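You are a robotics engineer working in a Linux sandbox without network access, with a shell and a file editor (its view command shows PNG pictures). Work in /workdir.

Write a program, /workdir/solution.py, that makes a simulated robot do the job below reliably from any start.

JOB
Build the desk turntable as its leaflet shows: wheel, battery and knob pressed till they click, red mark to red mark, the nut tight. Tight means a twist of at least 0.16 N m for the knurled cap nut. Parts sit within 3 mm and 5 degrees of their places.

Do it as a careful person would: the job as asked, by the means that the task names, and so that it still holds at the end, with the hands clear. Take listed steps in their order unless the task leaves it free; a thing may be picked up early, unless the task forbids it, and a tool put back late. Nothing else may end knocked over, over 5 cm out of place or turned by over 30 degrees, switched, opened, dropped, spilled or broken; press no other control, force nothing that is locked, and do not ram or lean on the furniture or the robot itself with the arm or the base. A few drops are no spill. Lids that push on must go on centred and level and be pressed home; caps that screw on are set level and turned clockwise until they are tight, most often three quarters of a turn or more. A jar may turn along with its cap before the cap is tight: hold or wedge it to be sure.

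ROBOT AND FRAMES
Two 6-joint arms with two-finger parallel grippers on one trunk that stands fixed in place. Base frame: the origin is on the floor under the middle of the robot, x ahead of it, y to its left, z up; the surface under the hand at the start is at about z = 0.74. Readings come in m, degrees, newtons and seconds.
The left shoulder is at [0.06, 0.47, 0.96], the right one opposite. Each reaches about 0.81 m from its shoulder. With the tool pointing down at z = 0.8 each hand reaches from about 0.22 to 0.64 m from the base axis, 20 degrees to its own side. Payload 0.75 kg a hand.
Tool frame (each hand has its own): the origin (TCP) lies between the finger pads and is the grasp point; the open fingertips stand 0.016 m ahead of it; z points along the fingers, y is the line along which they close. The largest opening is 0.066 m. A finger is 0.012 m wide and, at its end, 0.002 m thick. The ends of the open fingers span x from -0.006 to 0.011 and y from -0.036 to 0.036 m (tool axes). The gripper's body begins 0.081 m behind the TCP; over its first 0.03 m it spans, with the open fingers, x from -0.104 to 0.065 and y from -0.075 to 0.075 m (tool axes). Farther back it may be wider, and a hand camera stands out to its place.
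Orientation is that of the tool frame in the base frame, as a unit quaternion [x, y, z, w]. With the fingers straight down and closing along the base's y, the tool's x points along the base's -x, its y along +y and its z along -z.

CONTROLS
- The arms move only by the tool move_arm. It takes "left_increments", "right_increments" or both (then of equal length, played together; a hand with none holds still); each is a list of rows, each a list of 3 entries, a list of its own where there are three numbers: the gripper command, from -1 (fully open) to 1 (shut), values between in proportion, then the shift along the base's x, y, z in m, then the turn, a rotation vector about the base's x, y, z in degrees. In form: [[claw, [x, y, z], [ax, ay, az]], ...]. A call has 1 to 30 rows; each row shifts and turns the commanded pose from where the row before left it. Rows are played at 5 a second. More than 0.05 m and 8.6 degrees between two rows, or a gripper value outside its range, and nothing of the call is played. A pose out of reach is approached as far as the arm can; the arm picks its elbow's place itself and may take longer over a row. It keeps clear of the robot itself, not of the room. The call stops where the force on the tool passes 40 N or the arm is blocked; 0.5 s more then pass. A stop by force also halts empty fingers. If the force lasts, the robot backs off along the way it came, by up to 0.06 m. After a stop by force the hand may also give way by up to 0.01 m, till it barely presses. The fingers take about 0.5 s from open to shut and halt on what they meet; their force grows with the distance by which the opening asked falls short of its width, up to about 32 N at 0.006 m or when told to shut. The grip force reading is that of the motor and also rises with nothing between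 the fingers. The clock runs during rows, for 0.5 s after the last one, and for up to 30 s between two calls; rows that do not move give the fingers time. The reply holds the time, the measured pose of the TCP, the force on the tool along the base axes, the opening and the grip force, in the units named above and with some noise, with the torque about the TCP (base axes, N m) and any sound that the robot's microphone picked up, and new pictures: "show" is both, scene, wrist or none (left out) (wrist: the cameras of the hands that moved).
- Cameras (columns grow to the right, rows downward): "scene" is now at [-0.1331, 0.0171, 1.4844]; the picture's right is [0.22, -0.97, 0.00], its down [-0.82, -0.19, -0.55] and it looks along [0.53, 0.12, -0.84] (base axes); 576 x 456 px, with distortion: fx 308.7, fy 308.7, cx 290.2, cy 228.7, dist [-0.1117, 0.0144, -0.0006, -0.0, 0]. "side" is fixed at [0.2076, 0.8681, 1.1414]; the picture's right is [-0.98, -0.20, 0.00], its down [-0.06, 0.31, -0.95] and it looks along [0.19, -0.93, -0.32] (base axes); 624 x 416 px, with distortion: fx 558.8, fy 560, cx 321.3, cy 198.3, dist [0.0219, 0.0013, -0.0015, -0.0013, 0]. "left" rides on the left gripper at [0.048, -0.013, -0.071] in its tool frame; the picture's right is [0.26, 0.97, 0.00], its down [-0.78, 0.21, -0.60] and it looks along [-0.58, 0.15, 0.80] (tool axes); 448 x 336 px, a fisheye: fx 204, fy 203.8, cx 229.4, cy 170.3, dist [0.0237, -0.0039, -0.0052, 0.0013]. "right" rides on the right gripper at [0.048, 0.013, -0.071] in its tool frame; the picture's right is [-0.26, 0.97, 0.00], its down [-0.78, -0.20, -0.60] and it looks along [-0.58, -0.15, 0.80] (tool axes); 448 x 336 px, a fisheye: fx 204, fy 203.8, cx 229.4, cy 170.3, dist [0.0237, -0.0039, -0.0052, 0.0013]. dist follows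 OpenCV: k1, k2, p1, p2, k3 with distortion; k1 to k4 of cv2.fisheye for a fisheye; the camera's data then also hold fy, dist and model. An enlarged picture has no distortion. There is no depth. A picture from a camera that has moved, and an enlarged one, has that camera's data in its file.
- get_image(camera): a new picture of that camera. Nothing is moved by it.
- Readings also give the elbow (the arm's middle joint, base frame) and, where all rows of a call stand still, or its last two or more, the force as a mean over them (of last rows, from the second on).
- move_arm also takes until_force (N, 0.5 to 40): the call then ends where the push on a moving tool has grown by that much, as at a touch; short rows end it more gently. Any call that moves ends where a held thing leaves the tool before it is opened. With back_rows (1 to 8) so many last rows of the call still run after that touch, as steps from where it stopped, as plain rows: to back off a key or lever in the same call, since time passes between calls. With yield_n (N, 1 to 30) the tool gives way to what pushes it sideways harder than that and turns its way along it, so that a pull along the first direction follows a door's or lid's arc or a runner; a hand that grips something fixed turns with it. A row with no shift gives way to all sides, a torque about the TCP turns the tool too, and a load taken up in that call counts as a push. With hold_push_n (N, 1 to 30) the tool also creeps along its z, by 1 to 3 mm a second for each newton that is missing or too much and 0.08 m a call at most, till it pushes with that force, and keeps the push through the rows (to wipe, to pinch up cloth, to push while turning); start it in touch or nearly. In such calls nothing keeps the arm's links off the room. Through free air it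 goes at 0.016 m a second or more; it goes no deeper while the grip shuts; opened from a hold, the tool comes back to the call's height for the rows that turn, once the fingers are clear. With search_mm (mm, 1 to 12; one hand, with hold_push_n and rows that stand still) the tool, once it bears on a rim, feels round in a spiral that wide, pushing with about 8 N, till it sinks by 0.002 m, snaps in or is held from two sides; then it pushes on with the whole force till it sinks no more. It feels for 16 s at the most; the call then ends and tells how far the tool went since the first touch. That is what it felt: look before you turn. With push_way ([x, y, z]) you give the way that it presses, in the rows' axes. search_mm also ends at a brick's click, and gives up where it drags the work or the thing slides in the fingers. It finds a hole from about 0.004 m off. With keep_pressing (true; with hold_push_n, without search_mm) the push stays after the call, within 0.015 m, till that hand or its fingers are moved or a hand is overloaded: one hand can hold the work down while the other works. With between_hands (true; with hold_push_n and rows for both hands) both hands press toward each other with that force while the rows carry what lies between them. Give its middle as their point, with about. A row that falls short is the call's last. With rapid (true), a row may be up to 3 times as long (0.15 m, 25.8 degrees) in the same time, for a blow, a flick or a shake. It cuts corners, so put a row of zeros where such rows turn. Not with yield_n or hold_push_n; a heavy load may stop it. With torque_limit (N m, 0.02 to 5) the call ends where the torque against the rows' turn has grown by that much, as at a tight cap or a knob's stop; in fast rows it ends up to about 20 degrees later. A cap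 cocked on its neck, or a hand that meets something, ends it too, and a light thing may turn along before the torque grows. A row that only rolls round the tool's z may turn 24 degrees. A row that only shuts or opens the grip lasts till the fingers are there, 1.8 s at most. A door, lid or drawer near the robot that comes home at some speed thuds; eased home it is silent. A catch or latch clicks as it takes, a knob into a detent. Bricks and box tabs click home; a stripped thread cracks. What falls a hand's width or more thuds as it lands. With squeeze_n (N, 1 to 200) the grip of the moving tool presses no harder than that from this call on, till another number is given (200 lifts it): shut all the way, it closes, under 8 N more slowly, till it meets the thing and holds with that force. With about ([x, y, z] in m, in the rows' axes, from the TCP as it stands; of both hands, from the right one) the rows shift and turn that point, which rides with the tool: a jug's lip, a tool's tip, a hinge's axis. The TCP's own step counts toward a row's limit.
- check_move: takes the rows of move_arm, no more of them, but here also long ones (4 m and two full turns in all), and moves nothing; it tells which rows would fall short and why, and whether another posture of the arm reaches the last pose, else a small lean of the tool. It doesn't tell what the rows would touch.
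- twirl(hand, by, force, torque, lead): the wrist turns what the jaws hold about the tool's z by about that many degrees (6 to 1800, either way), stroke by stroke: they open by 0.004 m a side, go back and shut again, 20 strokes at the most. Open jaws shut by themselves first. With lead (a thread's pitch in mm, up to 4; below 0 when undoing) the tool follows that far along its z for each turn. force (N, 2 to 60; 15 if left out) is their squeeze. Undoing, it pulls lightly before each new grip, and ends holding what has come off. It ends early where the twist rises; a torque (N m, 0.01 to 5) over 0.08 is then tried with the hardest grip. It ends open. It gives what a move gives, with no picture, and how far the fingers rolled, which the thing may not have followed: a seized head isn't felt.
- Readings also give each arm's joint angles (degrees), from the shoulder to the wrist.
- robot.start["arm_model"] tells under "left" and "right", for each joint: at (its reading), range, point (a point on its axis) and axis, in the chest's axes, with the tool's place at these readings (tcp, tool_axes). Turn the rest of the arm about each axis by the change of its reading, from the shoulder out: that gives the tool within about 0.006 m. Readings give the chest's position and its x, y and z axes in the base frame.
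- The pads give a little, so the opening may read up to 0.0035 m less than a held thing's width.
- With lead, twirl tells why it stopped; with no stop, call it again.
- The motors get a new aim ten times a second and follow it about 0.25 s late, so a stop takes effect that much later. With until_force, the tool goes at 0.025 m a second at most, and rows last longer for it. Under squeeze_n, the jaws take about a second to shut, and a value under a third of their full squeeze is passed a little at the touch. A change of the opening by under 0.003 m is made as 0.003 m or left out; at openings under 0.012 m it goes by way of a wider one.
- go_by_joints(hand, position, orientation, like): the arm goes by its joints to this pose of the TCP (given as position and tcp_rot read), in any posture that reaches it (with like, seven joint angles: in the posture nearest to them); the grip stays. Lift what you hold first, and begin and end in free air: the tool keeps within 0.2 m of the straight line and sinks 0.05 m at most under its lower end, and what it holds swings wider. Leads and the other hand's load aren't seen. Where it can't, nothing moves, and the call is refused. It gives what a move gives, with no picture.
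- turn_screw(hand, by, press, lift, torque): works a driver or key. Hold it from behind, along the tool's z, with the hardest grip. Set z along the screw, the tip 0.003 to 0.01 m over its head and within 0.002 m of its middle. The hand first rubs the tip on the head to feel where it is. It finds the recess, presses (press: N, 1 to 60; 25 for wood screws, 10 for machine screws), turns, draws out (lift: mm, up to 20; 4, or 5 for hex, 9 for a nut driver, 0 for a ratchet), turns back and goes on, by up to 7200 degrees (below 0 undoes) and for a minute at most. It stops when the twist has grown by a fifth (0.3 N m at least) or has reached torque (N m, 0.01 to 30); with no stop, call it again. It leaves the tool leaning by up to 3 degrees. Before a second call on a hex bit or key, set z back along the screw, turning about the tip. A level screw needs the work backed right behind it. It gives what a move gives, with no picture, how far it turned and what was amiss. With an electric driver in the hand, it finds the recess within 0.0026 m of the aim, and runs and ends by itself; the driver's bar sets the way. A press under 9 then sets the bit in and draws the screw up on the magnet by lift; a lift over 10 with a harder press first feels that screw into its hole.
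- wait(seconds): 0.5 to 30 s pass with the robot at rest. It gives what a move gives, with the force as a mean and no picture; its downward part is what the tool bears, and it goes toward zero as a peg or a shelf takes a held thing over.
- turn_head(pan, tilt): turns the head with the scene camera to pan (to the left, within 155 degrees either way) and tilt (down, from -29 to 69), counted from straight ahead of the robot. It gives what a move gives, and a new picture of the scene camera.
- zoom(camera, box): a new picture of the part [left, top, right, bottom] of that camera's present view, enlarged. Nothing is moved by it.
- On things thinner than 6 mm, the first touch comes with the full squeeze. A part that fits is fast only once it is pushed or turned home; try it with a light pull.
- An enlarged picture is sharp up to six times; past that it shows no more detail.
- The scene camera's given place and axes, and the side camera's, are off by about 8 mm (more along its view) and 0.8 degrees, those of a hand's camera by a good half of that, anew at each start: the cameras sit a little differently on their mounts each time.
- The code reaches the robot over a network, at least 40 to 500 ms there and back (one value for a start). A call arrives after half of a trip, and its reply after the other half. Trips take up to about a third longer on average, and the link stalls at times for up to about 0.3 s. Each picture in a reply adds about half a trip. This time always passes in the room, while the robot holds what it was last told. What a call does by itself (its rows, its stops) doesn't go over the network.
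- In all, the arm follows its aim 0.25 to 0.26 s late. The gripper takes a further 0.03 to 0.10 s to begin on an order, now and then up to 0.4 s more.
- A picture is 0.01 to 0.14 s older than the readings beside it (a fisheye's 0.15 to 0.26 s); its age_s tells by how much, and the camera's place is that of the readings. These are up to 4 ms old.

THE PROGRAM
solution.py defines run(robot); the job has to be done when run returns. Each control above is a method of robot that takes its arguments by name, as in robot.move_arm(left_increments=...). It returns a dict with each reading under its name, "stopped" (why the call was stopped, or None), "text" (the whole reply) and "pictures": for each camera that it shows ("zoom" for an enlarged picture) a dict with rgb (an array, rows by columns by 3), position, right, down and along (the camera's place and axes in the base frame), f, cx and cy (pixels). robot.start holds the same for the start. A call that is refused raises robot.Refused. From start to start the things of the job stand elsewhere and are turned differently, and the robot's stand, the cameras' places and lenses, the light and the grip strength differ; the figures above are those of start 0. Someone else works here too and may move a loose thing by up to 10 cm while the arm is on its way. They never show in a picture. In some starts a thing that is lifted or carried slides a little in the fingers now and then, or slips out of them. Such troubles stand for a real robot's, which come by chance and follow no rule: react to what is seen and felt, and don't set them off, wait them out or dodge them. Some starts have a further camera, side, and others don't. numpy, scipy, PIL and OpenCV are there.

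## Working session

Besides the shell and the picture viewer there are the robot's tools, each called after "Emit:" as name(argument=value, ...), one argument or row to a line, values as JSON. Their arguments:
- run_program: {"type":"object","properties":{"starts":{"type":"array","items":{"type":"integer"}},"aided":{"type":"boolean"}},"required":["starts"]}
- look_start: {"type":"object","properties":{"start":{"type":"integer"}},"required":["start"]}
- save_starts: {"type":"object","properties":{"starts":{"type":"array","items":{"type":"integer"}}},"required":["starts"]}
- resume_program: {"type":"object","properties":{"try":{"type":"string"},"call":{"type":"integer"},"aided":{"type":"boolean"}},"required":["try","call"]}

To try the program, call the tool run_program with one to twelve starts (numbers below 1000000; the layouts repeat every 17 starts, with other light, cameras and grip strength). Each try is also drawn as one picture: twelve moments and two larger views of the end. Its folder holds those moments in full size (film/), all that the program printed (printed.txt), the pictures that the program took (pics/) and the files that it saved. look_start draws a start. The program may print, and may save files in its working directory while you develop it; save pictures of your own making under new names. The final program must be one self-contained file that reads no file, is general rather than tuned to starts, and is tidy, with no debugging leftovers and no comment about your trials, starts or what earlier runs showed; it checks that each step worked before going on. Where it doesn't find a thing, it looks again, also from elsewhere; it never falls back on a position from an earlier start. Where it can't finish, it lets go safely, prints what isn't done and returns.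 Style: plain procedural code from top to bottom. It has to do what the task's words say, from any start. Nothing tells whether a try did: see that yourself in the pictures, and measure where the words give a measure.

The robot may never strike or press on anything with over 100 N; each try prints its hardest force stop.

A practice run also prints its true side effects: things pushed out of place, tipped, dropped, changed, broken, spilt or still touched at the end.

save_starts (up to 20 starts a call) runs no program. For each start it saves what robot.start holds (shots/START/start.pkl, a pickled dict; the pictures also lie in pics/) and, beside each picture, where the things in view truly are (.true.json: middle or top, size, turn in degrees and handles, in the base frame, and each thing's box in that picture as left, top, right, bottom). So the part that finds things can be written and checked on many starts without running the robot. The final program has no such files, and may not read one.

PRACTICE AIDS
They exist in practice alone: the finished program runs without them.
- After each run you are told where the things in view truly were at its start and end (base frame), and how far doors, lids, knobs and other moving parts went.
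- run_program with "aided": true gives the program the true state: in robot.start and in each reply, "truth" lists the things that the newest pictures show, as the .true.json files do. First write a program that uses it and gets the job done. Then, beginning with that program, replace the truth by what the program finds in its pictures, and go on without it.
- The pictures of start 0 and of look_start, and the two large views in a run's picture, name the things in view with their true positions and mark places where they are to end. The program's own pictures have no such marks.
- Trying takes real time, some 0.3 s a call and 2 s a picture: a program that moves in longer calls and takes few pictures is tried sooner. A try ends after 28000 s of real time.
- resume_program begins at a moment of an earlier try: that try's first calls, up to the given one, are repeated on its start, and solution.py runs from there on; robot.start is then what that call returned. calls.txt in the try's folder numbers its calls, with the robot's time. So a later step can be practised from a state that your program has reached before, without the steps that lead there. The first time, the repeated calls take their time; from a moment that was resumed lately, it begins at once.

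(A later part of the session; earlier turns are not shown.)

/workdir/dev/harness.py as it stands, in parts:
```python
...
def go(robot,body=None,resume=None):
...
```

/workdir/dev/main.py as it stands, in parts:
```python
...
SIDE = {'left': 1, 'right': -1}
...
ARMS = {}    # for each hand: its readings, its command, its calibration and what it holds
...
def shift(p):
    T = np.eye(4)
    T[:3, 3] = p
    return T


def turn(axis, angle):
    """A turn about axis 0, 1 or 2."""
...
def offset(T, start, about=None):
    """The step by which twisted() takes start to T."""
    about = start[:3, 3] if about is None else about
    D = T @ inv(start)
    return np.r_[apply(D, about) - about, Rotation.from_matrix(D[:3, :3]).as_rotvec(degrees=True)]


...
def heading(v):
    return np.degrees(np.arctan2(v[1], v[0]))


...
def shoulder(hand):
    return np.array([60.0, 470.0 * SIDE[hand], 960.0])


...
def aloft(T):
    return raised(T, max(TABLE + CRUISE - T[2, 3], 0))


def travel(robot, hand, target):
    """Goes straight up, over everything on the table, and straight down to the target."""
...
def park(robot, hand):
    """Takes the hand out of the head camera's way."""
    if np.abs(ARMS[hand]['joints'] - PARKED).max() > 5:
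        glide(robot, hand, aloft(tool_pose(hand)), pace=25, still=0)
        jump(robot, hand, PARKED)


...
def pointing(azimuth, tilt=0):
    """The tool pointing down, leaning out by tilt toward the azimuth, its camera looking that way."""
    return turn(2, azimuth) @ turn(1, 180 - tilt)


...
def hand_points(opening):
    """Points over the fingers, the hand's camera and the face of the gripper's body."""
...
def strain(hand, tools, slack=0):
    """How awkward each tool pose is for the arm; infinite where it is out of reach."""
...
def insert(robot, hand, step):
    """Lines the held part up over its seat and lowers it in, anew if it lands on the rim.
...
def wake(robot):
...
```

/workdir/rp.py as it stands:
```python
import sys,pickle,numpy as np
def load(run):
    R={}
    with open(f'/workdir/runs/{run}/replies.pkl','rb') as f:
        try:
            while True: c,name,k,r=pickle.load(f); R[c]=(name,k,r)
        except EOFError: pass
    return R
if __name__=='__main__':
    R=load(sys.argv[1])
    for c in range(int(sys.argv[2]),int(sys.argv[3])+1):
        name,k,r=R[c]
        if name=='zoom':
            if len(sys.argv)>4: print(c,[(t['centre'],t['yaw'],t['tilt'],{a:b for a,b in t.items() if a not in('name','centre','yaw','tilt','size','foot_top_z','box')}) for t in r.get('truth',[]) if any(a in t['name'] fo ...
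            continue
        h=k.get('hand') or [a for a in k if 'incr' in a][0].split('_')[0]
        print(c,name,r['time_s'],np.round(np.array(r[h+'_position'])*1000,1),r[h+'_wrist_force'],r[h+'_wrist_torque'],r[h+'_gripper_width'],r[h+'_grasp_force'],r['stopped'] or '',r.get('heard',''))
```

View /workdir/v/a.png

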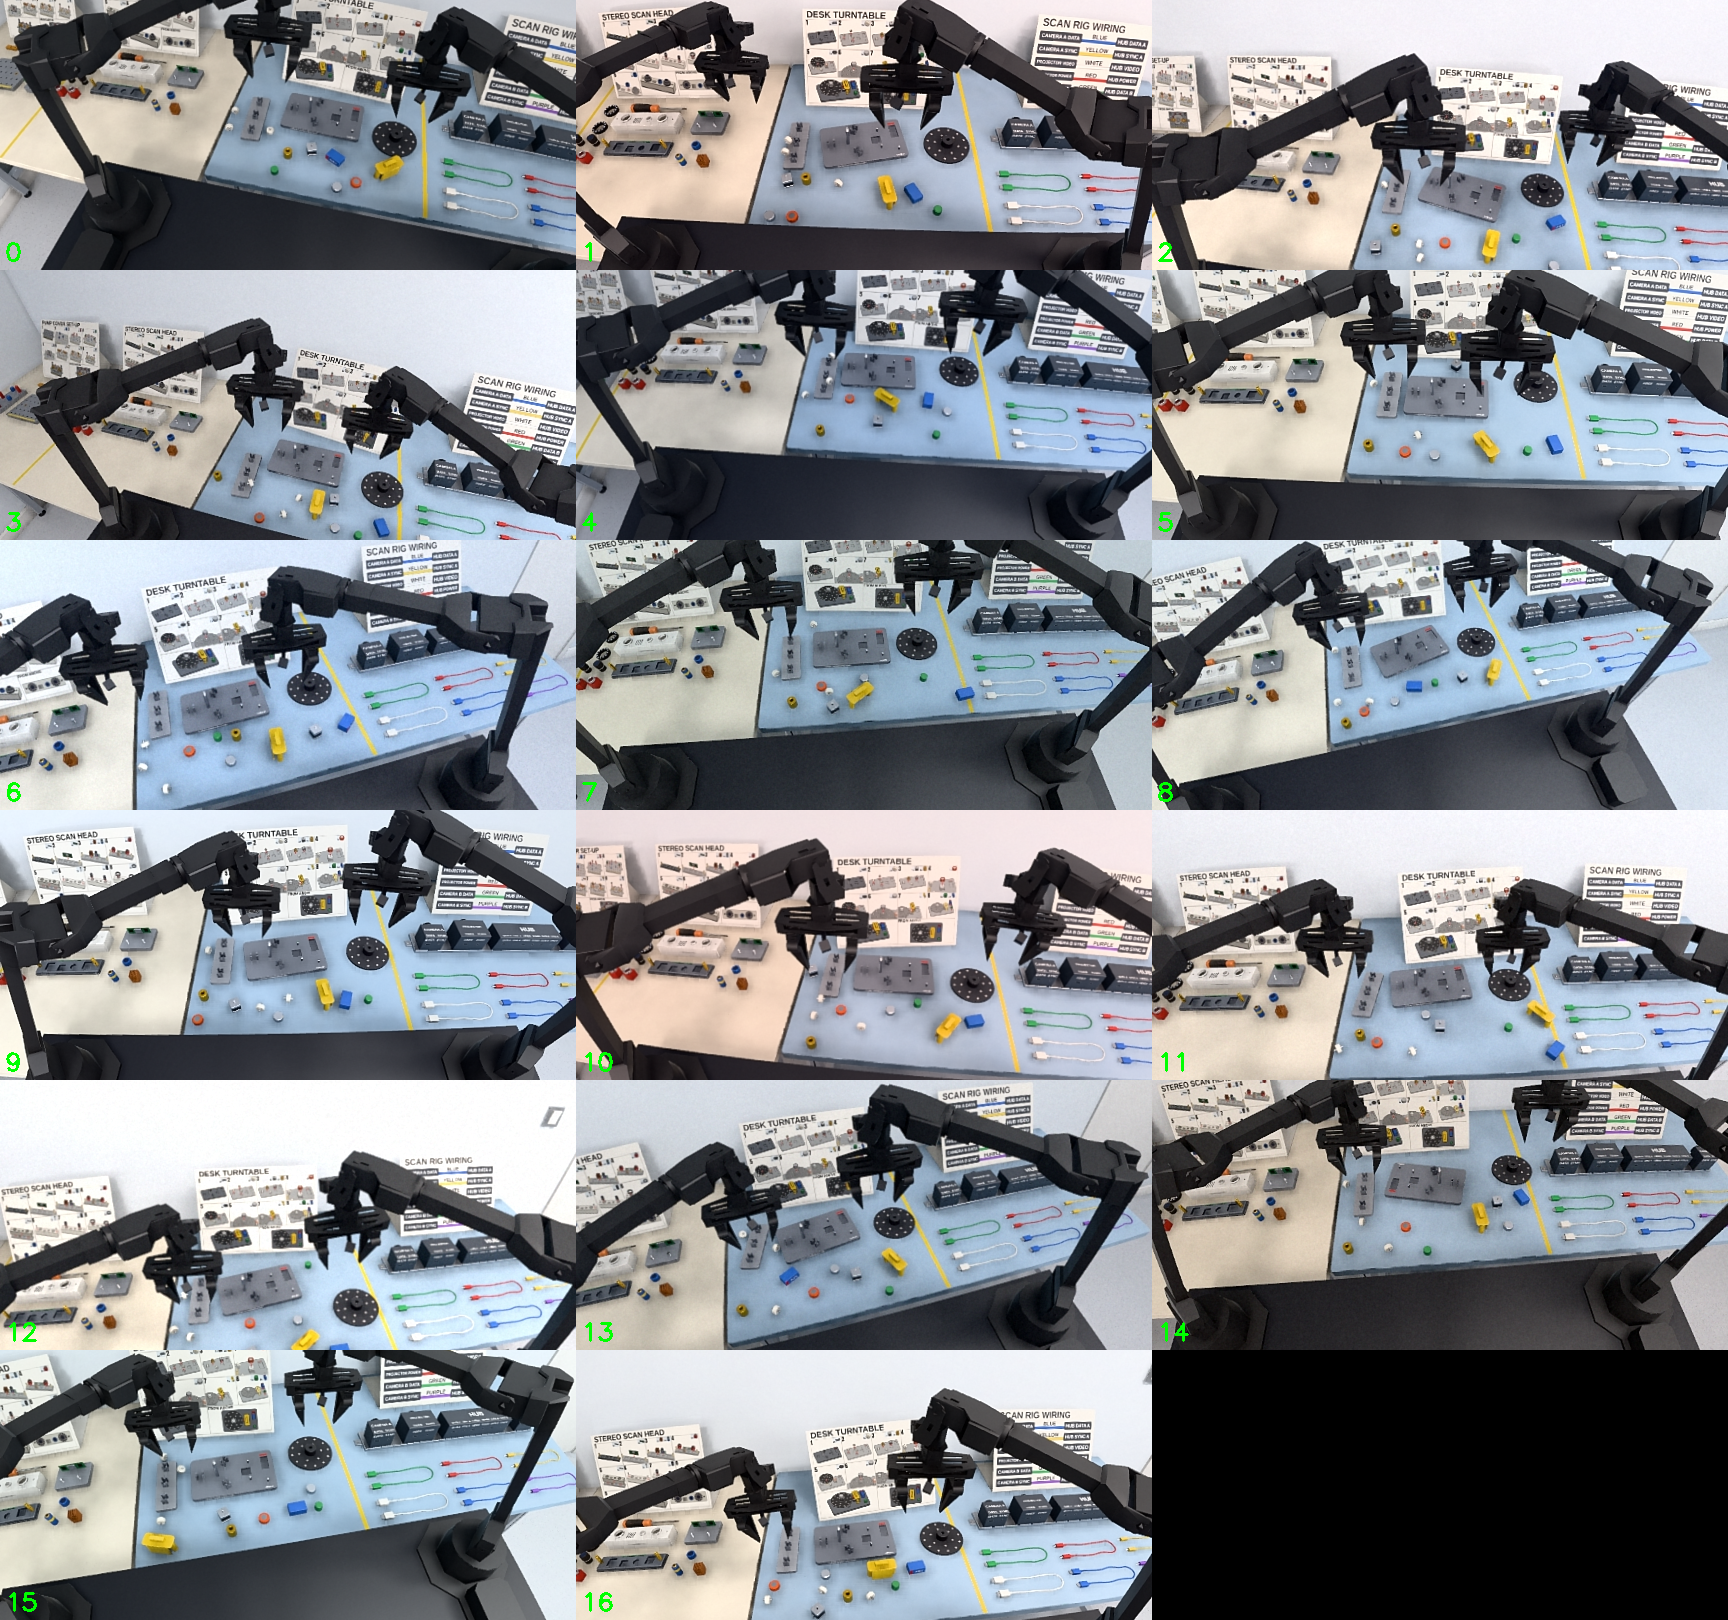

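```bash
cd /workdir && for s in 1 4 9 12; do echo "== $s"; W=150 ./lg 015_start$s 0 9999 'roll|twist_nut|tighten' | grep -v 'roll -' | sed -E 's/ -> \.//' | tail -$([ $s = 12 ] && echo 42 || echo 10); done
```

```text
== 1
337 roll 319.46 12 q-159.6 T0.03 w26.6 z75.5
345 roll 319.29 12 q-159.6 T0.06 w26.9 z74.2
352 roll 319.27 12 q-159.7 T0.09 w26.6 z73.2
359 roll 319.61 12 q-160.3 T0.05 w26.9 z72.1
367 roll 319.64 12 q77.2 T-0.16 w26.6 z72.1
373 twist_nut left
375 roll 6 4 q157.4 T0.28 w26.6 z72.4
376 roll 6 4 q151.3 T0.28 w26.6 z72.3
377 twist_nut 
377 tighten 
== 4
433 roll 319.12 12 q-159.6 T0.07 w26.4 z75.5
440 roll 319.62 12 q-159.2 T0.05 w27.1 z74.3
447 roll 319.74 12 q-159.9 T0.06 w26.7 z73.3
454 roll 319.65 12 q-160.1 T0.05 w26.7 z72.3
461 roll 319.18 12 q62.1 T-0.15 w26.7 z72.0
468 twist_nut left
470 roll 6 4 q156.3 T0.28 w27.1 z71.9
471 roll 6 4 q150.3 T0.29 w27.1 z71.9
472 twist_nut 
472 tighten 
== 9
420 roll 319.75 12 q159.8 T0.02 w26.9 z76.0
427 roll 319.44 12 q159.4 T0.01 w26.6 z75.0
434 roll 319.43 12 q159.8 T0.0 w26.9 z74.0
441 roll 319.49 12 q159.4 T-0.03 w26.9 z72.1
448 roll 319.54 12 q-78.2 T-0.29 w26.6 z72.0
455 twist_nut right
457 roll 6 4 q-156.9 T0.28 w26.9 z71.8
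458 roll 6 4 q-150.8 T0.31 w26.9 z71.8
459 twist_nut 
459 tighten 
== 12
142 plan roller 1 -> {hand=left width=24 pick=<541.8,231.1,763.0 t0.2 y106> put=<331.4,80.7,779.4 t0.1 y119> place=None cost=0.03} 
142 plan roller 2 -> {hand=left width=24 pick=<385.8,197.9,763.0 t0.2 y66> put=<331.4,80.7,779.4 t0.1 y119> place=None cost=0.04} 
142 plan roller 3 -> {hand=left width=24 pick=<418.1,250.9,763.1 t0.4 y-152> put=<331.4,80.7,779.4 t0.1 y119> place=None cost=0.02} 
142 advance roller 3 0
142 pick roller 3 <330.1,82.9,768.4 t89.9 y123> None
142 plan roller 3 None -> {hand=left width=24 pick=<418.1,250.9,763.1 t0.4 y-152> put=<331.4,80.7,779.4 t0.1 y119> place=None cost=0.02} 
144 inspect roller 3 [[0.82, 0.9]] <416.9,250.9,750.6 t89.6 y-149>
170 plan roller 1 -> {hand=left width=24 pick=<541.4,232.5,763.3 t7.3 y106> put=<406.7,38.4,780.1 t7.8 y180> place=None cost=0.13} 
170 plan roller 2 -> {hand=left width=24 pick=<386.4,199.2,763.2 t7.7 y66> put=<406.7,38.4,780.1 t7.8 y180> place=None cost=0.20} 
170 advance roller 1 1
170 pick roller 1 <405.7,38.4,768.9 t89.7 y-51> None
170 plan roller 1 None -> {hand=left width=24 pick=<541.4,232.5,763.3 t7.3 y106> put=<406.7,38.4,780.1 t7.8 y180> place=None cost=0.13} 
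172 inspect roller 1 [[0.76, 0.79]] <542.9,234.2,750.6 t89.3 y-78>
196 plan roller 2 -> {hand=left width=24 pick=<385.8,197.9,763.0 t0.2 y66> put=<328.1,-5.3,778.2 t0.0 y60> place=None cost=0.14} 
196 advance roller 2 2
196 pick roller 2 <329.3,-3.1,767.2 t90.0 y128> None
196 plan roller 2 None -> {hand=left width=24 pick=<385.8,197.9,763.0 t0.2 y66> put=<328.1,-5.3,778.2 t0.0 y60> place=None cost=0.14} 
199 inspect roller 2 [[0.9, 0.77]] <387.4,200.5,751.0 t89.3 y-114>
350 audit (roller bearing)
408 tighten <-45.0,0.0,71.5 t0.0 y0>
409 roll 245.57 12 q160.1 T0.05 w26.6 z77.1
416 roll 319.02 12 q159.7 T0.04 w26.8 z77.0
425 roll 319.51 12 q159.5 T0.02 w26.6 z74.6
433 roll 319.53 12 q159.8 T0.04 w26.6 z74.4
441 roll 319.49 12 q159.6 T0.07 w27.0 z73.4
449 roll 319.70 12 q159.6 T0.02 w26.6 z72.3
457 roll 319.27 12 q151.5 T-0.2 w26.6 z71.5
464 twist_nut right
466 roll 6 4 q-154.2 T0.17 w26.8 z72.0
467 roll 6 4 q-148.7 T0.22 w26.8 z72.0
468 roll 6 4 q-142.4 T0.21 w26.8 z72.3
469 roll 6 4 q-136.3 T0.27 w26.8 z72.6
470 roll 6 4 q-130.1 T0.19 w26.6 z73.2
471 roll 6 4 q-124.4 T0.2 w26.4 z73.7
472 roll 6 4 q-117.8 T0.09 w26.2 z74.4
473 twist_nut -> False 
475 roll 277.47 12 q-94.9 T0.01 w0.0 z96.2
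484 roll 1.08 23 q-160.1 T-0.01 w40.5 z86.0
485 tighten 
```

```bash
cd /workdir && python3 rp.py 015_start12 455 476 nut; python3 rp.py 015_start1 366 378 nut; W=200 ./lg 015_start12 455 530 | grep -v 'glide\|settle' | head -50
```

```text
455 move_arm 818.5 [343.3  32.8 835.7] [8.0, 12.7, 0.7] [-0.25, 0.02, 0.02] 0.0268 32.8  
456 move_arm 819.6 [342.8  32.4 835.7] [-0.1, -0.4, 0.8] [-0.12, 0.06, 0.04] 0.0268 33.2  
457 move_arm 826.0 [343.9  31.8 834.7] [5.2, 7.2, 2.8] [-0.13, 0.14, -0.2] 0.0266 33.1 stopped in row 28 (right hand): the torque grew by the amount asked; the commanded pose is now the measured one 
458 move_arm 827.5 [343.4  31.9 834.6] [2.5, 4.0, 1.5] [-0.07, -0.01, -0.01] 0.0407 0.1  
459 move_arm 831.5 [344.9  30.8 829.6] [7.6, 12.2, 1.7] [-0.09, 0.0, -0.03] 0.0405 0.1  
460 [([0.343, 0.038, 0.82], -100.0, 0, {})]
461 move_arm 833.4 [342.7  36.3 848. ] [2.3, 4.6, -3.0] [-0.01, -0.03, -0.01] 0.0407 0.1  
462 move_arm 835.2 [341.4  34.  838.9] [1.8, 5.0, 1.9] [-0.18, 0.0, 0.0] 0.0407 0.0  
463 move_arm 836.7 [341.7  33.6 838.8] [-3.3, -4.3, -0.2] [-0.07, -0.06, 0.03] 0.0407 0.0  
464 move_arm 838.5 [342.1  33.4 838.9] [-6.5, -10.1, -0.8] [0.19, -0.09, -0.03] 0.0268 33.0  
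465 move_arm 840.0 [341.6  32.9 839. ] [-3.5, -6.5, -4.5] [0.25, -0.05, 0.01] 0.0268 33.0  
466 move_arm 841.5 [341.8  32.9 839.6] [0.7, 1.8, -0.5] [-0.09, 0.12, 0.17] 0.0268 32.8  
467 move_arm 843.1 [341.7  33.1 839.6] [-2.8, -6.2, -2.6] [0.11, 0.0, 0.22] 0.0268 33.2  
468 move_arm 844.6 [341.6  32.8 839.9] [-4.5, -7.7, -4.5] [0.18, 0.0, 0.21] 0.0268 32.9  
469 move_arm 846.2 [341.1  32.7 840.2] [-5.7, -9.5, -4.4] [0.2, 0.04, 0.27] 0.0268 32.8  
470 move_arm 847.7 [340.8  32.8 840.7] [-4.1, -8.0, -3.0] [0.11, -0.02, 0.19] 0.0266 33.4  
471 move_arm 849.3 [340.7  33.1 841.2] [-6.5, -13.1, -6.1] [0.16, -0.05, 0.2] 0.0264 33.2  
472 move_arm 850.8 [340.7  33.5 841.9] [-6.7, -12.9, -5.8] [0.18, 0.0, 0.09] 0.0262 32.9  
473 move_arm 852.6 [342.1  33.8 846.6] [-8.7, -14.3, -9.5] [0.3, 0.04, -0.08] 0.0262 32.9  
474 move_arm 853.7 [343.5  34.5 851.1] [-8.4, -15.0, -9.9] [0.31, 0.04, -0.03] 0.0262 33.0  
475 move_arm 855.4 [343.4  38.3 863.6] [3.8, 7.4, 1.2] [-0.11, 0.1, 0.01] 0.0 21.5 stopped in row 3 (right hand): the held thing left the tool; the commanded pose is now the measured one 
476 move_arm 856.9 [343.4  38.1 863.3] [3.0, 5.0, 0.5] [-0.03, 0.08, 0.03] 0.041 0.1  
366 move_arm 667.9 [334.2  85.9 837. ] [-4.2, 3.9, -4.8] [-0.18, -0.23, 0.07] 0.0269 32.7  
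367 move_arm 670.3 [334.7  85.6 836.8] [-0.1, 0.6, 3.6] [-0.04, 0.05, -0.16] 0.0266 32.3 stopped in row 9 (left hand): the torque grew by the amount asked; the commanded pose is now the measured one 
368 move_arm 671.8 [334.5  85.6 836.8] [-0.5, 0.7, -0.3] [-0.1, -0.13, -0.08] 0.0406 0.2  
369 move_arm 673.7 [335.   87.1 840. ] [-3.8, 6.1, 0.3] [-0.18, -0.04, 0.01] 0.0406 0.0  
370 [([0.334, 0.082, 0.82], 94.0, 0, {})]
371 move_arm 675.5 [337.3  83.4 845.6] [5.9, -7.2, -1.5] [0.21, 0.1, -0.02] 0.0406 0.1  
372 move_arm 677.0 [333.1  87.  837. ] [4.3, -5.6, -1.2] [0.18, 0.08, -0.02] 0.0406 0.1  
373 move_arm 678.7 [332.6  86.9 837. ] [2.9, -4.6, 0.1] [0.06, -0.02, 0.01] 0.0266 32.5  
374 move_arm 680.2 [332.5  86.7 836.9] [0.4, 1.0, 0.0] [-0.18, -0.08, 0.01] 0.0266 32.8  
375 move_arm 681.6 [332.4  87.1 837. ] [-0.4, 1.8, -0.1] [-0.21, 0.02, 0.28] 0.0266 33.4  
376 move_arm 683.1 [332.7  87.2 837. ] [0.3, 1.1, 0.0] [-0.02, -0.06, 0.28] 0.0266 32.7  
377 move_arm 684.8 [332.4  87.3 837.3] [-2.4, 4.6, -6.1] [-0.21, -0.06, 0.06] 0.0266 32.4  
378 move_arm 686.5 [333.6  87.  838.5] [-1.6, 2.8, -2.5] [-0.18, -0.07, 0.0] 0.0406 0.0  
455 set_jaws 0 4 w26.8
455 grip_nut 
457 << move_arm stopped in row 28 (right hand): the torque grew by the amount asked; 
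457 roll 319.27 12 -> . q151.5 T-0.2 w26.6 z71.5
457 grip_nut <-45.0,0.0,71.5 t0.0 y0>
458 set_jaws 41.00 3 w40.7
459 roll -310.50 23 -> . q-159.1 T-0.03 w40.5 z66.5
460 find_held [[0.73]] [ 1.1 -4.2 16.1] z[ 0.2 1.4 -57.3] w40.5
464 set_jaws 0 4 w26.8
464 grip_nut 
464 twist_nut right
466 roll 6 4 -> . q-154.2 T0.17 w26.8 z72.0
467 roll 6 4 -> . q-148.7 T0.22 w26.8 z72.0
468 roll 6 4 -> . q-142.4 T0.21 w26.8 z72.3
469 roll 6 4 -> . q-136.3 T0.27 w26.8 z72.6
470 roll 6 4 -> . q-130.1 T0.19 w26.6 z73.2
471 roll 6 4 -> . q-124.4 T0.2 w26.4 z73.7
472 roll 6 4 -> . q-117.8 T0.09 w26.2 z74.4
473 twist_nut -> False 
475 << move_arm stopped in row 3 (right hand): the held thing the tool; 
475 roll 277.47 12 -> . q-94.9 T0.01 w0.0 z96.2
475 grip_nut <-45.0,0.0,71.5 t0.0 y0>
476 set_jaws 41.00 3 w41.0
477 roll -65.07 23 -> . q-160.2 T-0.02 w41.0 z104.3
478 find_held [[0.39]] [ 7.1 5.7 44.9] z[ -8.7 -1.1 -56.6] w41.0
482 set_jaws 0 4 w0.0
482 grip_nut -> False 
482 grip_nut <-45.0,0.0,71.5 t0.0 y0>
483 set_jaws 41.00 3 w40.5
484 roll 1.08 23 -> . q-160.1 T-0.01 w40.5 z86.0
485 find_held [[0.36]] [ 0.3 4.1 29.1] z[-10.6 -3.7 -56.2] w40.5
485 grip_nut -> False 
485 tighten 
486 set_jaws 41.00 4 w40.5
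487 mount 
487 advance 
492 survey missing ['nut']
495 survey missing ['nut']
495 look_around 
497 <<  row 1 (row 1: the arm would meet the robot's body; short by 0.004 m and 1.0 degrees)
497 travel err[ 3.1 0.7 89.6 0.7 0.4 1.6] F[ 0.5 -2.3 2.5]
501 look_around 
501 plan nut 
501 plan nut . 
503 survey missing []
503 plan nut 
503 plan nut . 
506 survey missing []
506 plan nut 
506 plan nut . 
```

```bash
cd /workdir && python3 - <<'E'
from rp import load
for run,a,b in (('015_start12',400,495),('015_start1',320,400),('015_start4',420,490),('015_start9',410,475)):
    R=load(run); print(run)
    for c in range(a,b):
        n,k,r=R[c]
        if n=='zoom':
            print(c,k['camera'][0],[(t['name'][-4:],[round(1000*x) for x in t['centre']],t['yaw']) for t in r.get('truth',[]) if 'nut' in t['name'] or 'turntable base' in t['name']],end=' | ' if c%2 else '\n')
    print()
E
```

```text
015_start12
400 r [('base', [375, 3, 781], -60.0), (' nut', [353, 41, 843], -108.0)]
401 r [('base', [375, 3, 781], -60.0), (' nut', [353, 41, 843], -108.0)] | 412 r [('base', [375, 2, 781], -60.0), (' nut', [353, 42, 827], 7.0)]
419 r [('base', [373, 2, 781], -60.0), (' nut', [351, 41, 826], 49.0)] | 428 r [('base', [373, 2, 781], -59.0), (' nut', [350, 40, 825], 94.0)]
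436 r [('base', [371, 1, 781], -59.0), (' nut', [347, 39, 824], 135.0)]
444 r [('base', [369, 1, 781], -58.0), (' nut', [345, 39, 823], 176.0)]
452 r [('base', [368, 0, 781], -58.0), (' nut', [344, 38, 822], -143.0)]
460 r [('base', [366, -1, 781], -59.0), (' nut', [343, 38, 820], -100.0)]
478 r [('base', [367, -3, 781], -61.0), (' nut', [345, 37, 820], -101.0)]
485 r [('base', [367, -3, 781], -61.0), (' nut', [345, 37, 820], -101.0)] | 490 s [('base', [367, -3, 781], -61.0), (' nut', [345, 37, 820], -101.0)]
491 s [('base', [367, -3, 781], -61.0), (' nut', [345, 37, 820], -101.0)] | 492 s [('base', [367, -3, 781], -61.0), (' nut', [345, 37, 820], -101.0)]
494 s [('base', [367, -3, 781], -61.0), (' nut', [345, 37, 820], -101.0)]

015_start1
325 l [('base', [339, 17, 781], -71.0), (' nut', [325, 60, 826], -39.0)] | 333 l [('base', [340, 22, 781], -73.0), (' nut', [327, 65, 825], 4.0)] | 340 l [('base', [341, 26, 781], -74.0), (' nut', [329, 69, 824], 44.0)]
348 l [('base', [342, 30, 781], -75.0), (' nut', [330, 73, 823], 86.0)]
355 l [('base', [342, 34, 781], -76.0), (' nut', [332, 78, 822], 129.0)] | 362 l [('base', [345, 38, 781], -78.0), (' nut', [335, 82, 821], 169.0)]
370 l [('base', [344, 38, 781], -77.0), (' nut', [334, 82, 820], 94.0)]
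382 s [('base', [343, 39, 781], -78.0), (' nut', [334, 83, 820], 83.0)]
383 s [('base', [343, 39, 781], -78.0), (' nut', [334, 83, 820], 83.0)] | 384 s [('base', [343, 39, 781], -78.0), (' nut', [334, 83, 820], 83.0)]
386 r [('base', [343, 39, 781], -78.0), (' nut', [334, 83, 820], 83.0)]
393 r [('base', [343, 39, 781], -78.0), (' nut', [334, 83, 820], 83.0)] | 394 r [('base', [343, 39, 781], -78.0), (' nut', [334, 83, 820], 83.0)]

015_start4
422 l [('base', [361, 19, 781], -64.0), (' nut', [341, 59, 826], 169.0)]
429 l [('base', [362, 23, 781], -65.0), (' nut', [343, 63, 825], -150.0)] | 436 l [('base', [363, 26, 781], -67.0), (' nut', [345, 67, 824], -109.0)]
443 l [('base', [363, 29, 781], -68.0), (' nut', [346, 71, 823], -67.0)] | 450 l [('base', [364, 33, 781], -69.0), (' nut', [348, 75, 822], -25.0)]
457 l [('base', [366, 37, 781], -71.0), (' nut', [351, 79, 821], 15.0)] | 464 l [('base', [365, 38, 781], -71.0), (' nut', [350, 81, 820], -75.0)]
477 s [('base', [364, 38, 781], -71.0), (' nut', [349, 81, 820], -84.0)] | 478 s [('base', [364, 38, 781], -71.0), (' nut', [349, 81, 820], -84.0)]
479 s [('base', [364, 38, 781], -71.0), (' nut', [349, 81, 820], -84.0)] | 481 r [('base', [364, 38, 781], -71.0), (' nut', [349, 81, 820], -84.0)] | 488 r [('base', [364, 38, 781], -71.0), (' nut', [349, 81, 820], -84.0)]
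489 r [('base', [364, 38, 781], -71.0), (' nut', [349, 81, 820], -84.0)] | 
015_start9
416 r [('base', [375, -92, 781], -65.0), (' nut', [356, -51, 825], -56.0)]
423 r [('base', [372, -92, 781], -63.0), (' nut', [351, -52, 824], -13.0)] | 430 r [('base', [370, -93, 781], -63.0), (' nut', [349, -53, 823], 28.0)]
437 r [('base', [366, -93, 781], -62.0), (' nut', [345, -53, 822], 69.0)] | 444 r [('base', [363, -93, 781], -61.0), (' nut', [341, -54, 821], 111.0)]
451 r [('base', [361, -96, 781], -61.0), (' nut', [339, -57, 820], 26.0)] | 464 s [('base', [361, -96, 781], -61.0), (' nut', [339, -57, 820], 16.0)]
465 s [('base', [361, -96, 781], -61.0), (' nut', [339, -57, 820], 16.0)] | 466 s [('base', [361, -96, 781], -61.0), (' nut', [339, -57, 820], 16.0)]
468 r [('base', [361, -96, 781], -61.0), (' nut', [339, -57, 820], 16.0)]
```

```bash
cd /workdir && W=200 ./lg 015_start12 400 465 'find_held|find_base|settle|roll' | cut -c1-120 | tail -32;  W=200 ./lg 015_start1 355 375 'find_held|find_base|settle|roll' | cut -c1-120
```

```text
400 find_held [[0.75]] [ 2. -0.1 20.7] z[ -1. 0.4 -57.3] w26.6
401 find_base <-45.0,0.0,71.5 t0.0 y0> -> . [[0.82]] <375.5,-2.2,739.5 t0.5 y-61>
407 settle err[-0.7 -1.7 -1.9 -0.3 0.2 0.1] F[ 8.6 14.1 -1.7]
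409 roll 245.57 12 -> . q160.1 T0.05 w26.6 z77.1
411 roll -320.15 23 -> . q-159.8 T-0.05 w40.7 z73.9
412 find_held [[0.76]] [-0.1 1.3 17.1] z[ -0.3 -0.8 -57.3] w40.7
413 settle err[ 0.5 -0.3 0.3 -0.1 -0. -0.3] F[ 6.6 10.9 -2.2]
416 roll 319.02 12 -> . q159.7 T0.04 w26.8 z77.0
418 roll -319.69 23 -> . q-159.5 T0.04 w40.9 z76.3
419 find_held [[0.75]] [-0.6 -0.8 20.2] z[ 0.9 0.2 -57.3] w40.9
422 settle err[ 1.1 3.1 1.7 0.9 -0.5 0.2] F[1.8 2.5 1.8]
425 roll 319.51 12 -> . q159.5 T0.02 w26.6 z74.6
427 roll -319.74 23 -> . q-159.7 T-0.02 w40.7 z74.9
428 find_held [[0.77]] [-2.5 0.4 21.3] z[ 1.4 0. -57.3] w40.7
430 settle err[-0.1 -0.2 -0.6 -0.2 0. -0.1] F[ 7.4 13.5 -1.8]
433 roll 319.53 12 -> . q159.8 T0.04 w26.6 z74.4
435 roll -319.79 23 -> . q-159.8 T-0.03 w40.7 z77.6
436 find_held [[0.76]] [-1.8 -0.2 22.7] z[ 1.1 -0.1 -57.3] w40.7
438 settle err[-0.4 0.2 -1.3 0. 0.1 0.1] F[ 2.9 5. -2.7]
441 roll 319.49 12 -> . q159.6 T0.07 w27.0 z73.4
443 roll -319.63 23 -> . q-159.7 T-0.02 w41.0 z71.9
444 find_held [[0.75]] [ 0.7 -0.9 17.5] z[ 0.3 0.4 -57.3] w41.0
446 settle err[-0.9 0.3 -0.6 -0. -0.1 0. ] F[ 6.4 12.8 -1.2]
449 roll 319.70 12 -> . q159.6 T0.02 w26.6 z72.3
451 roll -319.72 23 -> . q-159.5 T0.0 w40.7 z72.6
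452 find_held [[0.72]] [ 0.9 -1.1 20. ] z[ 0.4 -0.1 -57.3] w40.7
454 settle err[ 0. -0.8 -0.3 -0.2 0.1 0. ] F[ 8.2 13.1 -0.9]
457 roll 319.27 12 -> . q151.5 T-0.2 w26.6 z71.5
459 roll -310.50 23 -> . q-159.1 T-0.03 w40.5 z66.5
460 find_held [[0.73]] [ 1.1 -4.2 16.1] z[ 0.2 1.4 -57.3] w40.5
463 settle err[-0.2 0.4 2.9 0.1 -0.1 0.2] F[-3.3 -4.3 -0.2]
355 find_held [[0.77]] [-2.7 -1.8 21.5] z[ 0.4 -0.4 -57.3] w40.6
356 settle err[-0.4 0.5 -0.4 0. 0.1 -0. ] F[ 3.7 -5.8 -2.2]
359 roll 319.61 12 -> . q-160.3 T0.05 w26.9 z72.1
361 roll -320.35 23 -> . q160.1 T0.03 w40.9 z73.2
362 find_held [[0.76]] [-1.1 -3. 21.1] z[ 0.3 -0.2 -57.3] w40.9
364 settle err[ 0.4 -0.5 1.3 -0.1 -0.1 -0.2] F[-3.9 5.3 -1.2]
367 roll 319.64 12 -> . q77.2 T-0.16 w26.6 z72.1
369 roll -82.06 23 -> . q161.3 T0.01 w40.6 z75.4
370 find_held [[0.78]] [ 1.2 3. 25.7] z[ -1.2 -1.3 -57.3] w40.6
372 settle err[ 0.6 -0. 1.5 0.5 -0.6 0.7] F[ 4.3 -5.6 -1.2]
375 roll 6 4 -> . q157.4 T0.28 w26.6 z72.4
```

```bash
cd /workdir && cat > solution.py <<'E'
import sys; sys.path.insert(0,'/workdir/dev')
import harness as H, main as M, numpy as np, pickle
def body(robot):
    M.wake(robot); out=[]
    rng=np.random.default_rng(0)
    for hand,side in M.SIDE.items():
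        M.travel(robot,hand,M.shift([380,side*100,900])@M.pointing(M.heading(np.array([380,side*100,900])-M.shoulder(hand))))
        n=0
        while n<70:
            y=rng.uniform(-120,280)*side; z=rng.uniform(755,810); tilt=rng.uniform(0,60); az=rng.uniform(-100,100); spin=rng.choice([0,180])
            T=M.shift([400,y,z])@M.pointing(az,tilt)@M.turn(2,spin)
            E=M.shift([-150,0,0])@T
            if not np.isfinite(M.strain(hand,np.array([T,E]),slack=6)).all(): continue
            n+=1
            a=M.offset(M.aloft(T),M.ARMS[hand]['command']); 
            rows=[[-1,(a[:3]/1000).tolist(),a[3:].tolist()],[-1,[0,0,(z-905)/1000],[0,0,0]]]+[[-1,[-0.007,0,0],[0,0,0]]]*28
            try: r=robot.robot.check_move(**{hand+'_increments':rows})
            except robot.Refused as e: r={'text':'REF '+str(e)}
            out.append((hand,T,r['text']))
        M.park(robot,hand)
    pickle.dump(out,open('body.pkl','wb'))
def run(robot): H.go(robot,body)
E
```

```text
(no output)
```

Emit:
run_program(
  starts=[6],
)

```text
start 6: the program ran to its end; ended at 38 s after 149 calls; force stops 0; side effects: none; picture: runs/016_start6/film.png
truly, at the start (base frame, m): turntable base middle [0.537, 0.007, 0.781], turned -89.0 degrees; roller middle [0.456, 0.242, 0.751], turned 17.0 degrees; roller middle [0.382, 0.248, 0.752], turned 151.0 degrees; roller middle [0.302, 0.188, 0.752], turned -103.0 degrees; brass bearing middle [0.413, -0.011, 0.754], turned -4.0 degrees; stepper motor middle [0.361, -0.223, 0.76], turned 15.0 degrees; dotted platter middle [0.532, -0.262, 0.755], turned -38.0 degrees; wheel guard middle [0.345, -0.112, 0.768], turned 85.0 degrees; drive wheel middle [0.401, 0.122, 0.747], turned 141.0 degrees; knurled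 cap nut middle [0.339, 0.018, 0.748], turned -88.0 degrees; battery pack middle [0.368, -0.319, 0.751], turned 42.0 degrees; speed knob middle [0.424, 0.041, 0.75], turned -110.0 degrees; roller holder middle [0.561, 0.201, 0.756], turned -88.0 degrees; copper heat sink middle [0.458, 0.45, 0.757], turned -84.0 degrees; white plug middle [0.346, -0.429, 0.746], turned 0.0 degrees; white plug middle [0.3, -0.429, 0.746], turned 0.0 degrees
truly, at the end (base frame, m): turntable base middle [0.537, 0.007, 0.781], turned -89.0 degrees; roller middle [0.456, 0.242, 0.751], turned 17.0 degrees; roller middle [0.382, 0.248, 0.752], turned 151.0 degrees; roller middle [0.302, 0.188, 0.752], turned -103.0 degrees; brass bearing middle [0.413, -0.011, 0.754], turned -4.0 degrees; stepper motor middle [0.361, -0.223, 0.76], turned 15.0 degrees; dotted platter middle [0.532, -0.262, 0.755], turned -38.0 degrees; wheel guard middle [0.345, -0.112, 0.768], turned 85.0 degrees; drive wheel middle [0.401, 0.122, 0.747], turned 141.0 degrees; knurled cap nut middle [0.339, 0.018, 0.748], turned -88.0 degrees; battery pack middle [0.368, -0.319, 0.751], turned 42.0 degrees; speed knob middle [0.424, 0.041, 0.75], turned -110.0 degrees; white plug middle [0.3, -0.429, 0.746], turned 0.0 degrees; white lead middle [0.323, -0.544, 0.743]; white plug middle [0.346, -0.429, 0.746], turned 0.0 degrees; green plug middle [0.405, -0.429, 0.745], turned 0.0 degrees
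done 0 cpu 1 calls 9 t 38.1 real 80
```

```bash
cd /workdir && cat > t18.py <<'E'
import sys; sys.path.insert(0,'dev')
import pickle,re,numpy as np, main as M
np.set_printoptions(precision=0,suppress=True)
out=pickle.load(open('runs/016_start6/body.pkl','rb'))
print(out[0][2][:400])
res=[]
for hand,T,text in out:
    m=[l for l in re.split(r'[;\n]\s*(?=row|left|right)',text) if 'body' in l]
    rows=[int(x) for x in re.findall(r"row (\d+): the arm would meet",text)]
    first=min(rows) if rows else None
    res.append((hand,T,first))
print([r[2] for r in res])
E
python3 t18.py
```

```text
left hand would fall short: row 26, 27, 28, 29, 30 (row 26: the arm would meet the robot's body; short by 0.009 m and 0.0 degrees; no clear posture reaches the last pose from here)
[26, 11, 26, 13, 25, 26, 15, 22, 26, 23, 23, 26, 24, 20, 27, 27, 21, 25, 27, 24, None, 26, 23, 24, 21, 25, 17, 26, None, 21, 26, 18, 26, 22, 19, 23, 25, 22, 27, 25, 27, 27, 23, 24, 23, 22, 24, None, 26, None, 25, 25, None, 27, 25, 12, 23, 13, 26, 12, 24, 25, 11, 20, 25, 20, 25, 26, 25, 26, 17, 14, 20, 20, 13, 12, 15, 21, 27, 25, 25, 21, 11, 17, 18, 15, 26, 15, 20, 14, 25, 14, None, 24, 23, 20, 12, 27, 23, 27, 11, 17, 24, 25, 21, 26, 24, None, 24, 12, 28, None, 24, 25, 24, 13, 21, 16, 24, 25, 16, None, 24, 25, 22, 25, 12, 12, None, 17, 27, 25, 23, 24, 23, 19, 20, 23, 21, 21]
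```

```bash
cd /workdir && cat >> t18.py <<'E'
print('--')
L=[]
for hand,T,first in res:
    if first is None: continue
    x=400-7*(first-2)+3.5
    X=T.copy(); X[0,3]=x
    wrist=X[:3,3]-200*X[:3,2]
    L.append((hand,X))
    if len(L)%4==0: print(hand[0],X[:3,3],'z',X[:3,2]*100,'x',X[:3,0]*100,'wrist',wrist)
pickle.dump(L,open('v/bodyL.pkl','wb'))
E
python3 t18.py | tail -34
```

```text
[26, 11, 26, 13, 25, 26, 15, 22, 26, 23, 23, 26, 24, 20, 27, 27, 21, 25, 27, 24, None, 26, 23, 24, 21, 25, 17, 26, None, 21, 26, 18, 26, 22, 19, 23, 25, 22, 27, 25, 27, 27, 23, 24, 23, 22, 24, None, 26, None, 25, 25, None, 27, 25, 12, 23, 13, 26, 12, 24, 25, 11, 20, 25, 20, 25, 26, 25, 26, 17, 14, 20, 20, 13, 12, 15, 21, 27, 25, 25, 21, 11, 17, 18, 15, 26, 15, 20, 14, 25, 14, None, 24, 23, 20, 12, 27, 23, 27, 11, 17, 24, 25, 21, 26, 24, None, 24, 12, 28, None, 24, 25, 24, 13, 21, 16, 24, 25, 16, None, 24, 25, 22, 25, 12, 12, None, 17, 27, 25, 23, 24, 23, 19, 20, 23, 21, 21]
--
l [326. 172. 765.] z [ 78.  11. -62.] x [-61.  -9. -79.] wrist [171. 149. 888.]
l [264. -66. 795.] z [ 41. -32. -85.] x [-67.  52. -52.] wrist [181.  -2. 965.]
l [236.  56. 808.] z [ 48. -13. -87.] x [ 84. -22.  50.] wrist [139.  82. 981.]
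l [228. 251. 808.] z [   0.    1. -100.] x [-30. -95.  -2.] wrist [ 228.  248. 1008.]
l [250. 266. 786.] z [ 17. -21. -96.] x [-60.  76. -27.] wrist [216. 308. 979.]
l [270. 226. 758.] z [ 38.  -9. -92.] x [-89.  22. -39.] wrist [195. 245. 943.]
l [270. 111. 766.] z [ 52.   4. -85.] x [-85.  -7. -52.] wrist [166. 103. 936.]
l [264. 164. 780.] z [ 27.  43. -86.] x [-46. -73. -51.] wrist [210.  78. 953.]
l [264. 278. 798.] z [ 47. -13. -87.] x [-84.  23. -49.] wrist [170. 304. 973.]
l [228. 273. 801.] z [ -4.  43. -90.] x [-9. 90. 43.] wrist [237. 187. 982.]
l [264. 254. 793.] z [ 14.  75. -65.] x [12. 64. 76.] wrist [235. 104. 923.]
l [242. 166. 805.] z [ 21. -28. -94.] x [-57.  74. -35.] wrist [200. 222. 992.]
l [256.  67. 800.] z [ 25.  60. -76.] x [29. 70. 65.] wrist [206. -54. 952.]
l [250. 273. 801.] z [ 16.  71. -69.] x [-15. -67. -73.] wrist [218. 131. 938.]
l [242.  75. 781.] z [ 10. -25. -96.] x [ 35. -90.  27.] wrist [223. 124. 974.]
l [242. 196. 788.] z [  5. -19. -98.] x [ 23. -95.  20.] wrist [233. 234. 984.]
r [ 278. -103.  776.] z [ 58.  19. -79.] x [-75. -25. -61.] wrist [ 162. -142.  935.]
r [312. -80. 765.] z [ 29.   8. -95.] x [92. 24. 30.] wrist [254. -96. 956.]
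r [242. -53. 783.] z [ 11.  17. -98.] x [-55. -81. -20.] wrist [220. -86. 979.]
r [ 292. -140.  770.] z [ 55. -56. -62.] x [-43.  44. -79.] wrist [182. -28. 893.]
r [ 278. -182.  782.] z [ 54. -40. -74.] x [-59.  44. -68.] wrist [ 169. -102.  929.]
r [ 250. -173.  784.] z [ 26. -39. -88.] x [-50.  73. -47.] wrist [197. -96. 961.]
r [ 228. -193.  781.] z [ 12.  -6. -99.] x [-88.  45. -14.] wrist [ 204. -180.  979.]
r [298. -84. 763.] z [ 23.  -4. -97.] x [ 96. -16.  23.] wrist [252. -76. 958.]
r [236. -67. 801.] z [ -1.  52. -85.] x [-2. 85. 52.] wrist [ 238. -171.  971.]
r [222.  47. 798.] z [ 27.   6. -96.] x [93. 22. 28.] wrist [167.  34. 990.]
r [326. -52. 771.] z [ 76. -39. -52.] x [-46.  24. -85.] wrist [174.  25. 876.]
r [ 242. -138.  767.] z [  4. -13. -99.] x [ 26. -96.  14.] wrist [ 235. -111.  965.]
r [ 264. -201.  801.] z [ 45. -56. -70.] x [-43.  54. -72.] wrist [174. -88. 940.]
r [ 298. -256.  785.] z [ 69. -44. -57.] x [-48.  31. -82.] wrist [ 160. -168.  899.]
r [ 250. -120.  757.] z [ -6. -34. -94.] x [-16. -92.  35.] wrist [262. -51. 944.]
r [ 256. -187.  759.] z [  4.  10. -99.] x [32. 94. 11.] wrist [ 249. -208.  958.]
```

```bash
cd /workdir && cat > t19.py <<'E'
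import sys; sys.path.insert(0,'dev')
import pickle,numpy as np, main as M
from scipy.optimize import least_squares
np.set_printoptions(precision=0,suppress=True,linewidth=160)
L=pickle.load(open('v/bodyL.pkl','rb'))
Ts=np.array([X for _,X in L])
def limit(P,Z0):
    p=P@Ts[:,:3,:3].transpose(0,2,1)+Ts[:,None,:3,3]
    return np.where(p[...,2]<Z0,p[...,0],1e3).min(1)
P=M.hand_points(66)
for Z0 in range(780,960,20):
    l=limit(P,Z0); print(Z0,np.percentile(l,[0,10,50,90,100]))
tilt=np.degrees(np.arccos(-Ts[:,2,2]))
o=np.argsort(-Ts[:,0,3])
for i in o[:45]:
    X=Ts[i]; print(X[:3,3],'z',X[:3,2]*100,'x',X[:3,0]*100,'y',X[:3,1]*100,limit(P,860)[i].round())
E
python3 t19.py
```

```text
780 [ 162.  192.  210. 1000. 1000.]
800 [162. 178. 192. 220. 320.]
820 [162. 170. 180. 205. 226.]
840 [ 99. 154. 171. 200. 226.]
860 [ 92. 149. 167. 200. 226.]
880 [ 92. 145. 163. 200. 226.]
900 [ 92. 145. 162. 200. 226.]
920 [ 92. 145. 162. 200. 226.]
940 [ 92. 145. 162. 200. 226.]
[340. 245. 788.] z [ 68.  10. -72.] x [71. 11. 69.] y [ 15. -99.   0.] 206.0
[340. 158. 787.] z [ 69.   5. -72.] x [72.  5. 69.] y [   7. -100.    0.] 207.0
[340. -13. 769.] z [ 69.  -6. -73.] x [72. -6. 69.] y [  -8. -100.    0.] 207.0
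[340.  61. 770.] z [ 67.  16. -72.] x [70. 17. 69.] y [ 24. -97.   0.] 205.0
[ 334. -141.  769.] z [ 81. -17. -56.] x [-55.  12. -83.] y [21. 98.  0.] 226.0
[334.  -6. 776.] z [ 49.  -5. -87.] x [87. -8. 49.] y [ -10. -100.    0.] 199.0
[334. -55. 802.] z [ 70. -28. -65.] x [ 61. -24.  76.] y [-37. -93.   0.] 201.0
[334. 263. 794.] z [ 83.  22. -52.] x [50. 13. 86.] y [ 26. -97.   0.] 207.0
[ 334. -153.  801.] z [ 57.   3. -82.] x [82.  5. 57.] y [   6. -100.    0.] 199.0
[ 334. -271.  778.] z [ 82. -25. -51.] x [ 49. -15.  86.] y [-29. -96.   0.] 207.0
[ 334. -236.  775.] z [ 77.   1. -64.] x [64.  1. 77.] y [   2. -100.    0.] 205.0
[326. -33. 786.] z [ 83. -21. -51.] x [-50.  13. -86.] y [25. 97.  0.] 219.0
[326. 179. 760.] z [ 40. -15. -90.] x [ 84. -32.  43.] y [-35. -94.   0.] 192.0
[326. 172. 765.] z [ 78.  11. -62.] x [-61.  -9. -79.] y [-14.  99.   0.] 219.0
[326. -52. 771.] z [ 76. -39. -52.] x [-46.  24. -85.] y [45. 89.  0.] 216.0
[320.  28. 763.] z [ 59.  39. -71.] x [59. 39. 71.] y [ 56. -83.   0.] 191.0
[320. -91. 775.] z [ 51.  36. -79.] x [64. 45. 62.] y [ 58. -82.   0.] 191.0
[320.  14. 755.] z [ 56.  40. -73.] x [59. 42. 69.] y [ 58. -82.   0.] 192.0
[ 312. -251.  778.] z [ 36.  15. -92.] x [85. 35. 39.] y [ 38. -93.   0.] 180.0
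[312. -80. 765.] z [ 29.   8. -95.] x [92. 24. 30.] y [ 26. -97.   0.] 182.0
[312. 272. 793.] z [ 50.  38. -78.] x [61. 47. 63.] y [ 61. -79.   0.] 187.0
[ 312. -251.  781.] z [ 80. -11. -59.] x [-59.   8. -81.] y [14. 99.  0.] 206.0
[306. -14. 777.] z [ 77. -17. -61.] x [-60.  13. -79.] y [21. 98.  0.] 197.0
[ 306. -106.  766.] z [ 72.  -5. -69.] x [-69.   5. -72.] y [  7. 100.   0.] 200.0
[298. -84. 763.] z [ 23.  -4. -97.] x [ 96. -16.  23.] y [-16. -99.   0.] 172.0
[ 298. -240.  780.] z [ 32. -26. -91.] x [ 71. -57.  41.] y [-63. -78.   0.] 176.0
[ 298. -256.  785.] z [ 69. -44. -57.] x [-48.  31. -82.] y [54. 84.  0.] 187.0
[298. -39. 771.] z [ 25. -13. -96.] x [ 85. -45.  29.] y [-47. -88.   0.] 172.0
[298. 147. 808.] z [ 53.  63. -57.] x [37. 43. 82.] y [ 76. -65.   0.] 184.0
[292. 229. 781.] z [ 49.  65. -58.] x [35. 46. 82.] y [ 80. -60.   0.] 178.0
[ 292. -140.  770.] z [ 55. -56. -62.] x [-43.  44. -79.] y [72. 70.  0.] 179.0
[284. 275. 765.] z [ 42.  73. -53.] x [-27. -46. -85.] y [-87.  50.   0.] 175.0
[ 284. -216.  776.] z [ 54. -53. -66.] x [-47.  46. -75.] y [70. 71.  0.] 172.0
[278.  55. 771.] z [ 49.  43. -76.] x [-57. -50. -65.] y [-66.  75.   0.] 169.0
[278. -42. 808.] z [ 64.   7. -76.] x [-76.  -8. -65.] y [-11.  99.   0.] 172.0
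[278. 165. 801.] z [ 58. -29. -76.] x [-68.  34. -65.] y [44. 90.  0.] 170.0
[ 278. -103.  776.] z [ 58.  19. -79.] x [-75. -25. -61.] y [-32.  95.   0.] 170.0
[278.  -1. 785.] z [ 55.  23. -80.] x [-74. -30. -60.] y [-38.  93.   0.] 171.0
[ 278. -182.  782.] z [ 54. -40. -74.] x [-59.  44. -68.] y [60. 80.  0.] 169.0
[ 278. -231.  788.] z [ 34. -65. -68.] x [-31.  60. -74.] y [89. 46.  0.] 172.0
[278.  79. 784.] z [ 70. -22. -68.] x [-65.  20. -73.] y [29. 96.  0.] 168.0
[ 270. -167.  777.] z [ 25. -43. -87.] x [ 43. -75.  50.] y [-87. -50.   0.] 168.0
[270. -32. 773.] z [ 48.  29. -83.] x [-71. -42. -56.] y [-51.  86.   0.] 167.0
[270.  63. 756.] z [ 27.  35. -90.] x [-55. -71. -44.] y [-79.  61.   0.] 170.0
[ 270. -227.  772.] z [ 48.  16. -86.] x [-82. -28. -51.] y [-32.  95.   0.] 166.0
```

```bash
cd /workdir && cat > t19.py <<'E'
import sys; sys.path.insert(0,'dev')
import pickle,numpy as np, main as M
from scipy.optimize import least_squares
np.set_printoptions(precision=0,suppress=True,linewidth=160)
L=pickle.load(open('v/bodyL.pkl','rb'))
Ts=np.array([X for _,X in L]); r=Ts[:,0,:3]; x=Ts[:,0,3]; z=Ts[:,2,3]
rng=np.random.default_rng(0)
def model(p):
    X0,Z0=p[:2]; S=p[2:].reshape(-1,4)
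    out=[]
    for a,b,c,rad in S:
        for s in (1,-1):
            q=Ts[:,:3,:3]@np.array([a,s*b,c])+Ts[:,:3,3]
            dx=q[:,0]-X0; dz=q[:,2]-Z0
            out.append(np.where((dx>0)&(dz>0),np.hypot(dx,dz),np.maximum(dx,dz))-rad)
    return np.min(out,0)
for n in (2,3,4):
    best=None
    for k in range(40):
        p=np.r_[130,rng.uniform(740,900),np.c_[rng.uniform(-80,60,n),rng.uniform(0,50,n),rng.uniform(-160,0,n),np.full(n,40)].ravel()]
        s=least_squares(lambda p:np.r_[model(p),(p[0]-130)/20],p,loss='soft_l1',f_scale=3)
        if best is None or s.cost<best.cost: best=s
    print(n,best.x[:2],best.x[2:].reshape(-1,4),np.percentile(best.fun,[0,5,50,95,100]))
E
python3 t19.py
```

```text
2 [112. 796.] [[  -0.   18.  -80.  127.]
 [-123.   21. -112.   60.]] [-20. -10.  -0.  11.  27.]
3 [131. 803.] [[  -0.   11. -153.   91.]
 [   2.   21.  -70.  101.]
 [-115.  -18. -110.   49.]] [-12.  -9.   0.   7.  13.]
4 [124. 810.] [[   0.   15. -160.   89.]
 [   1.   35.  -73.   95.]
 [  86.  -31.  -87.   28.]
 [-121.   24. -117.   46.]] [-12.  -7.  -0.   6.  10.]
```

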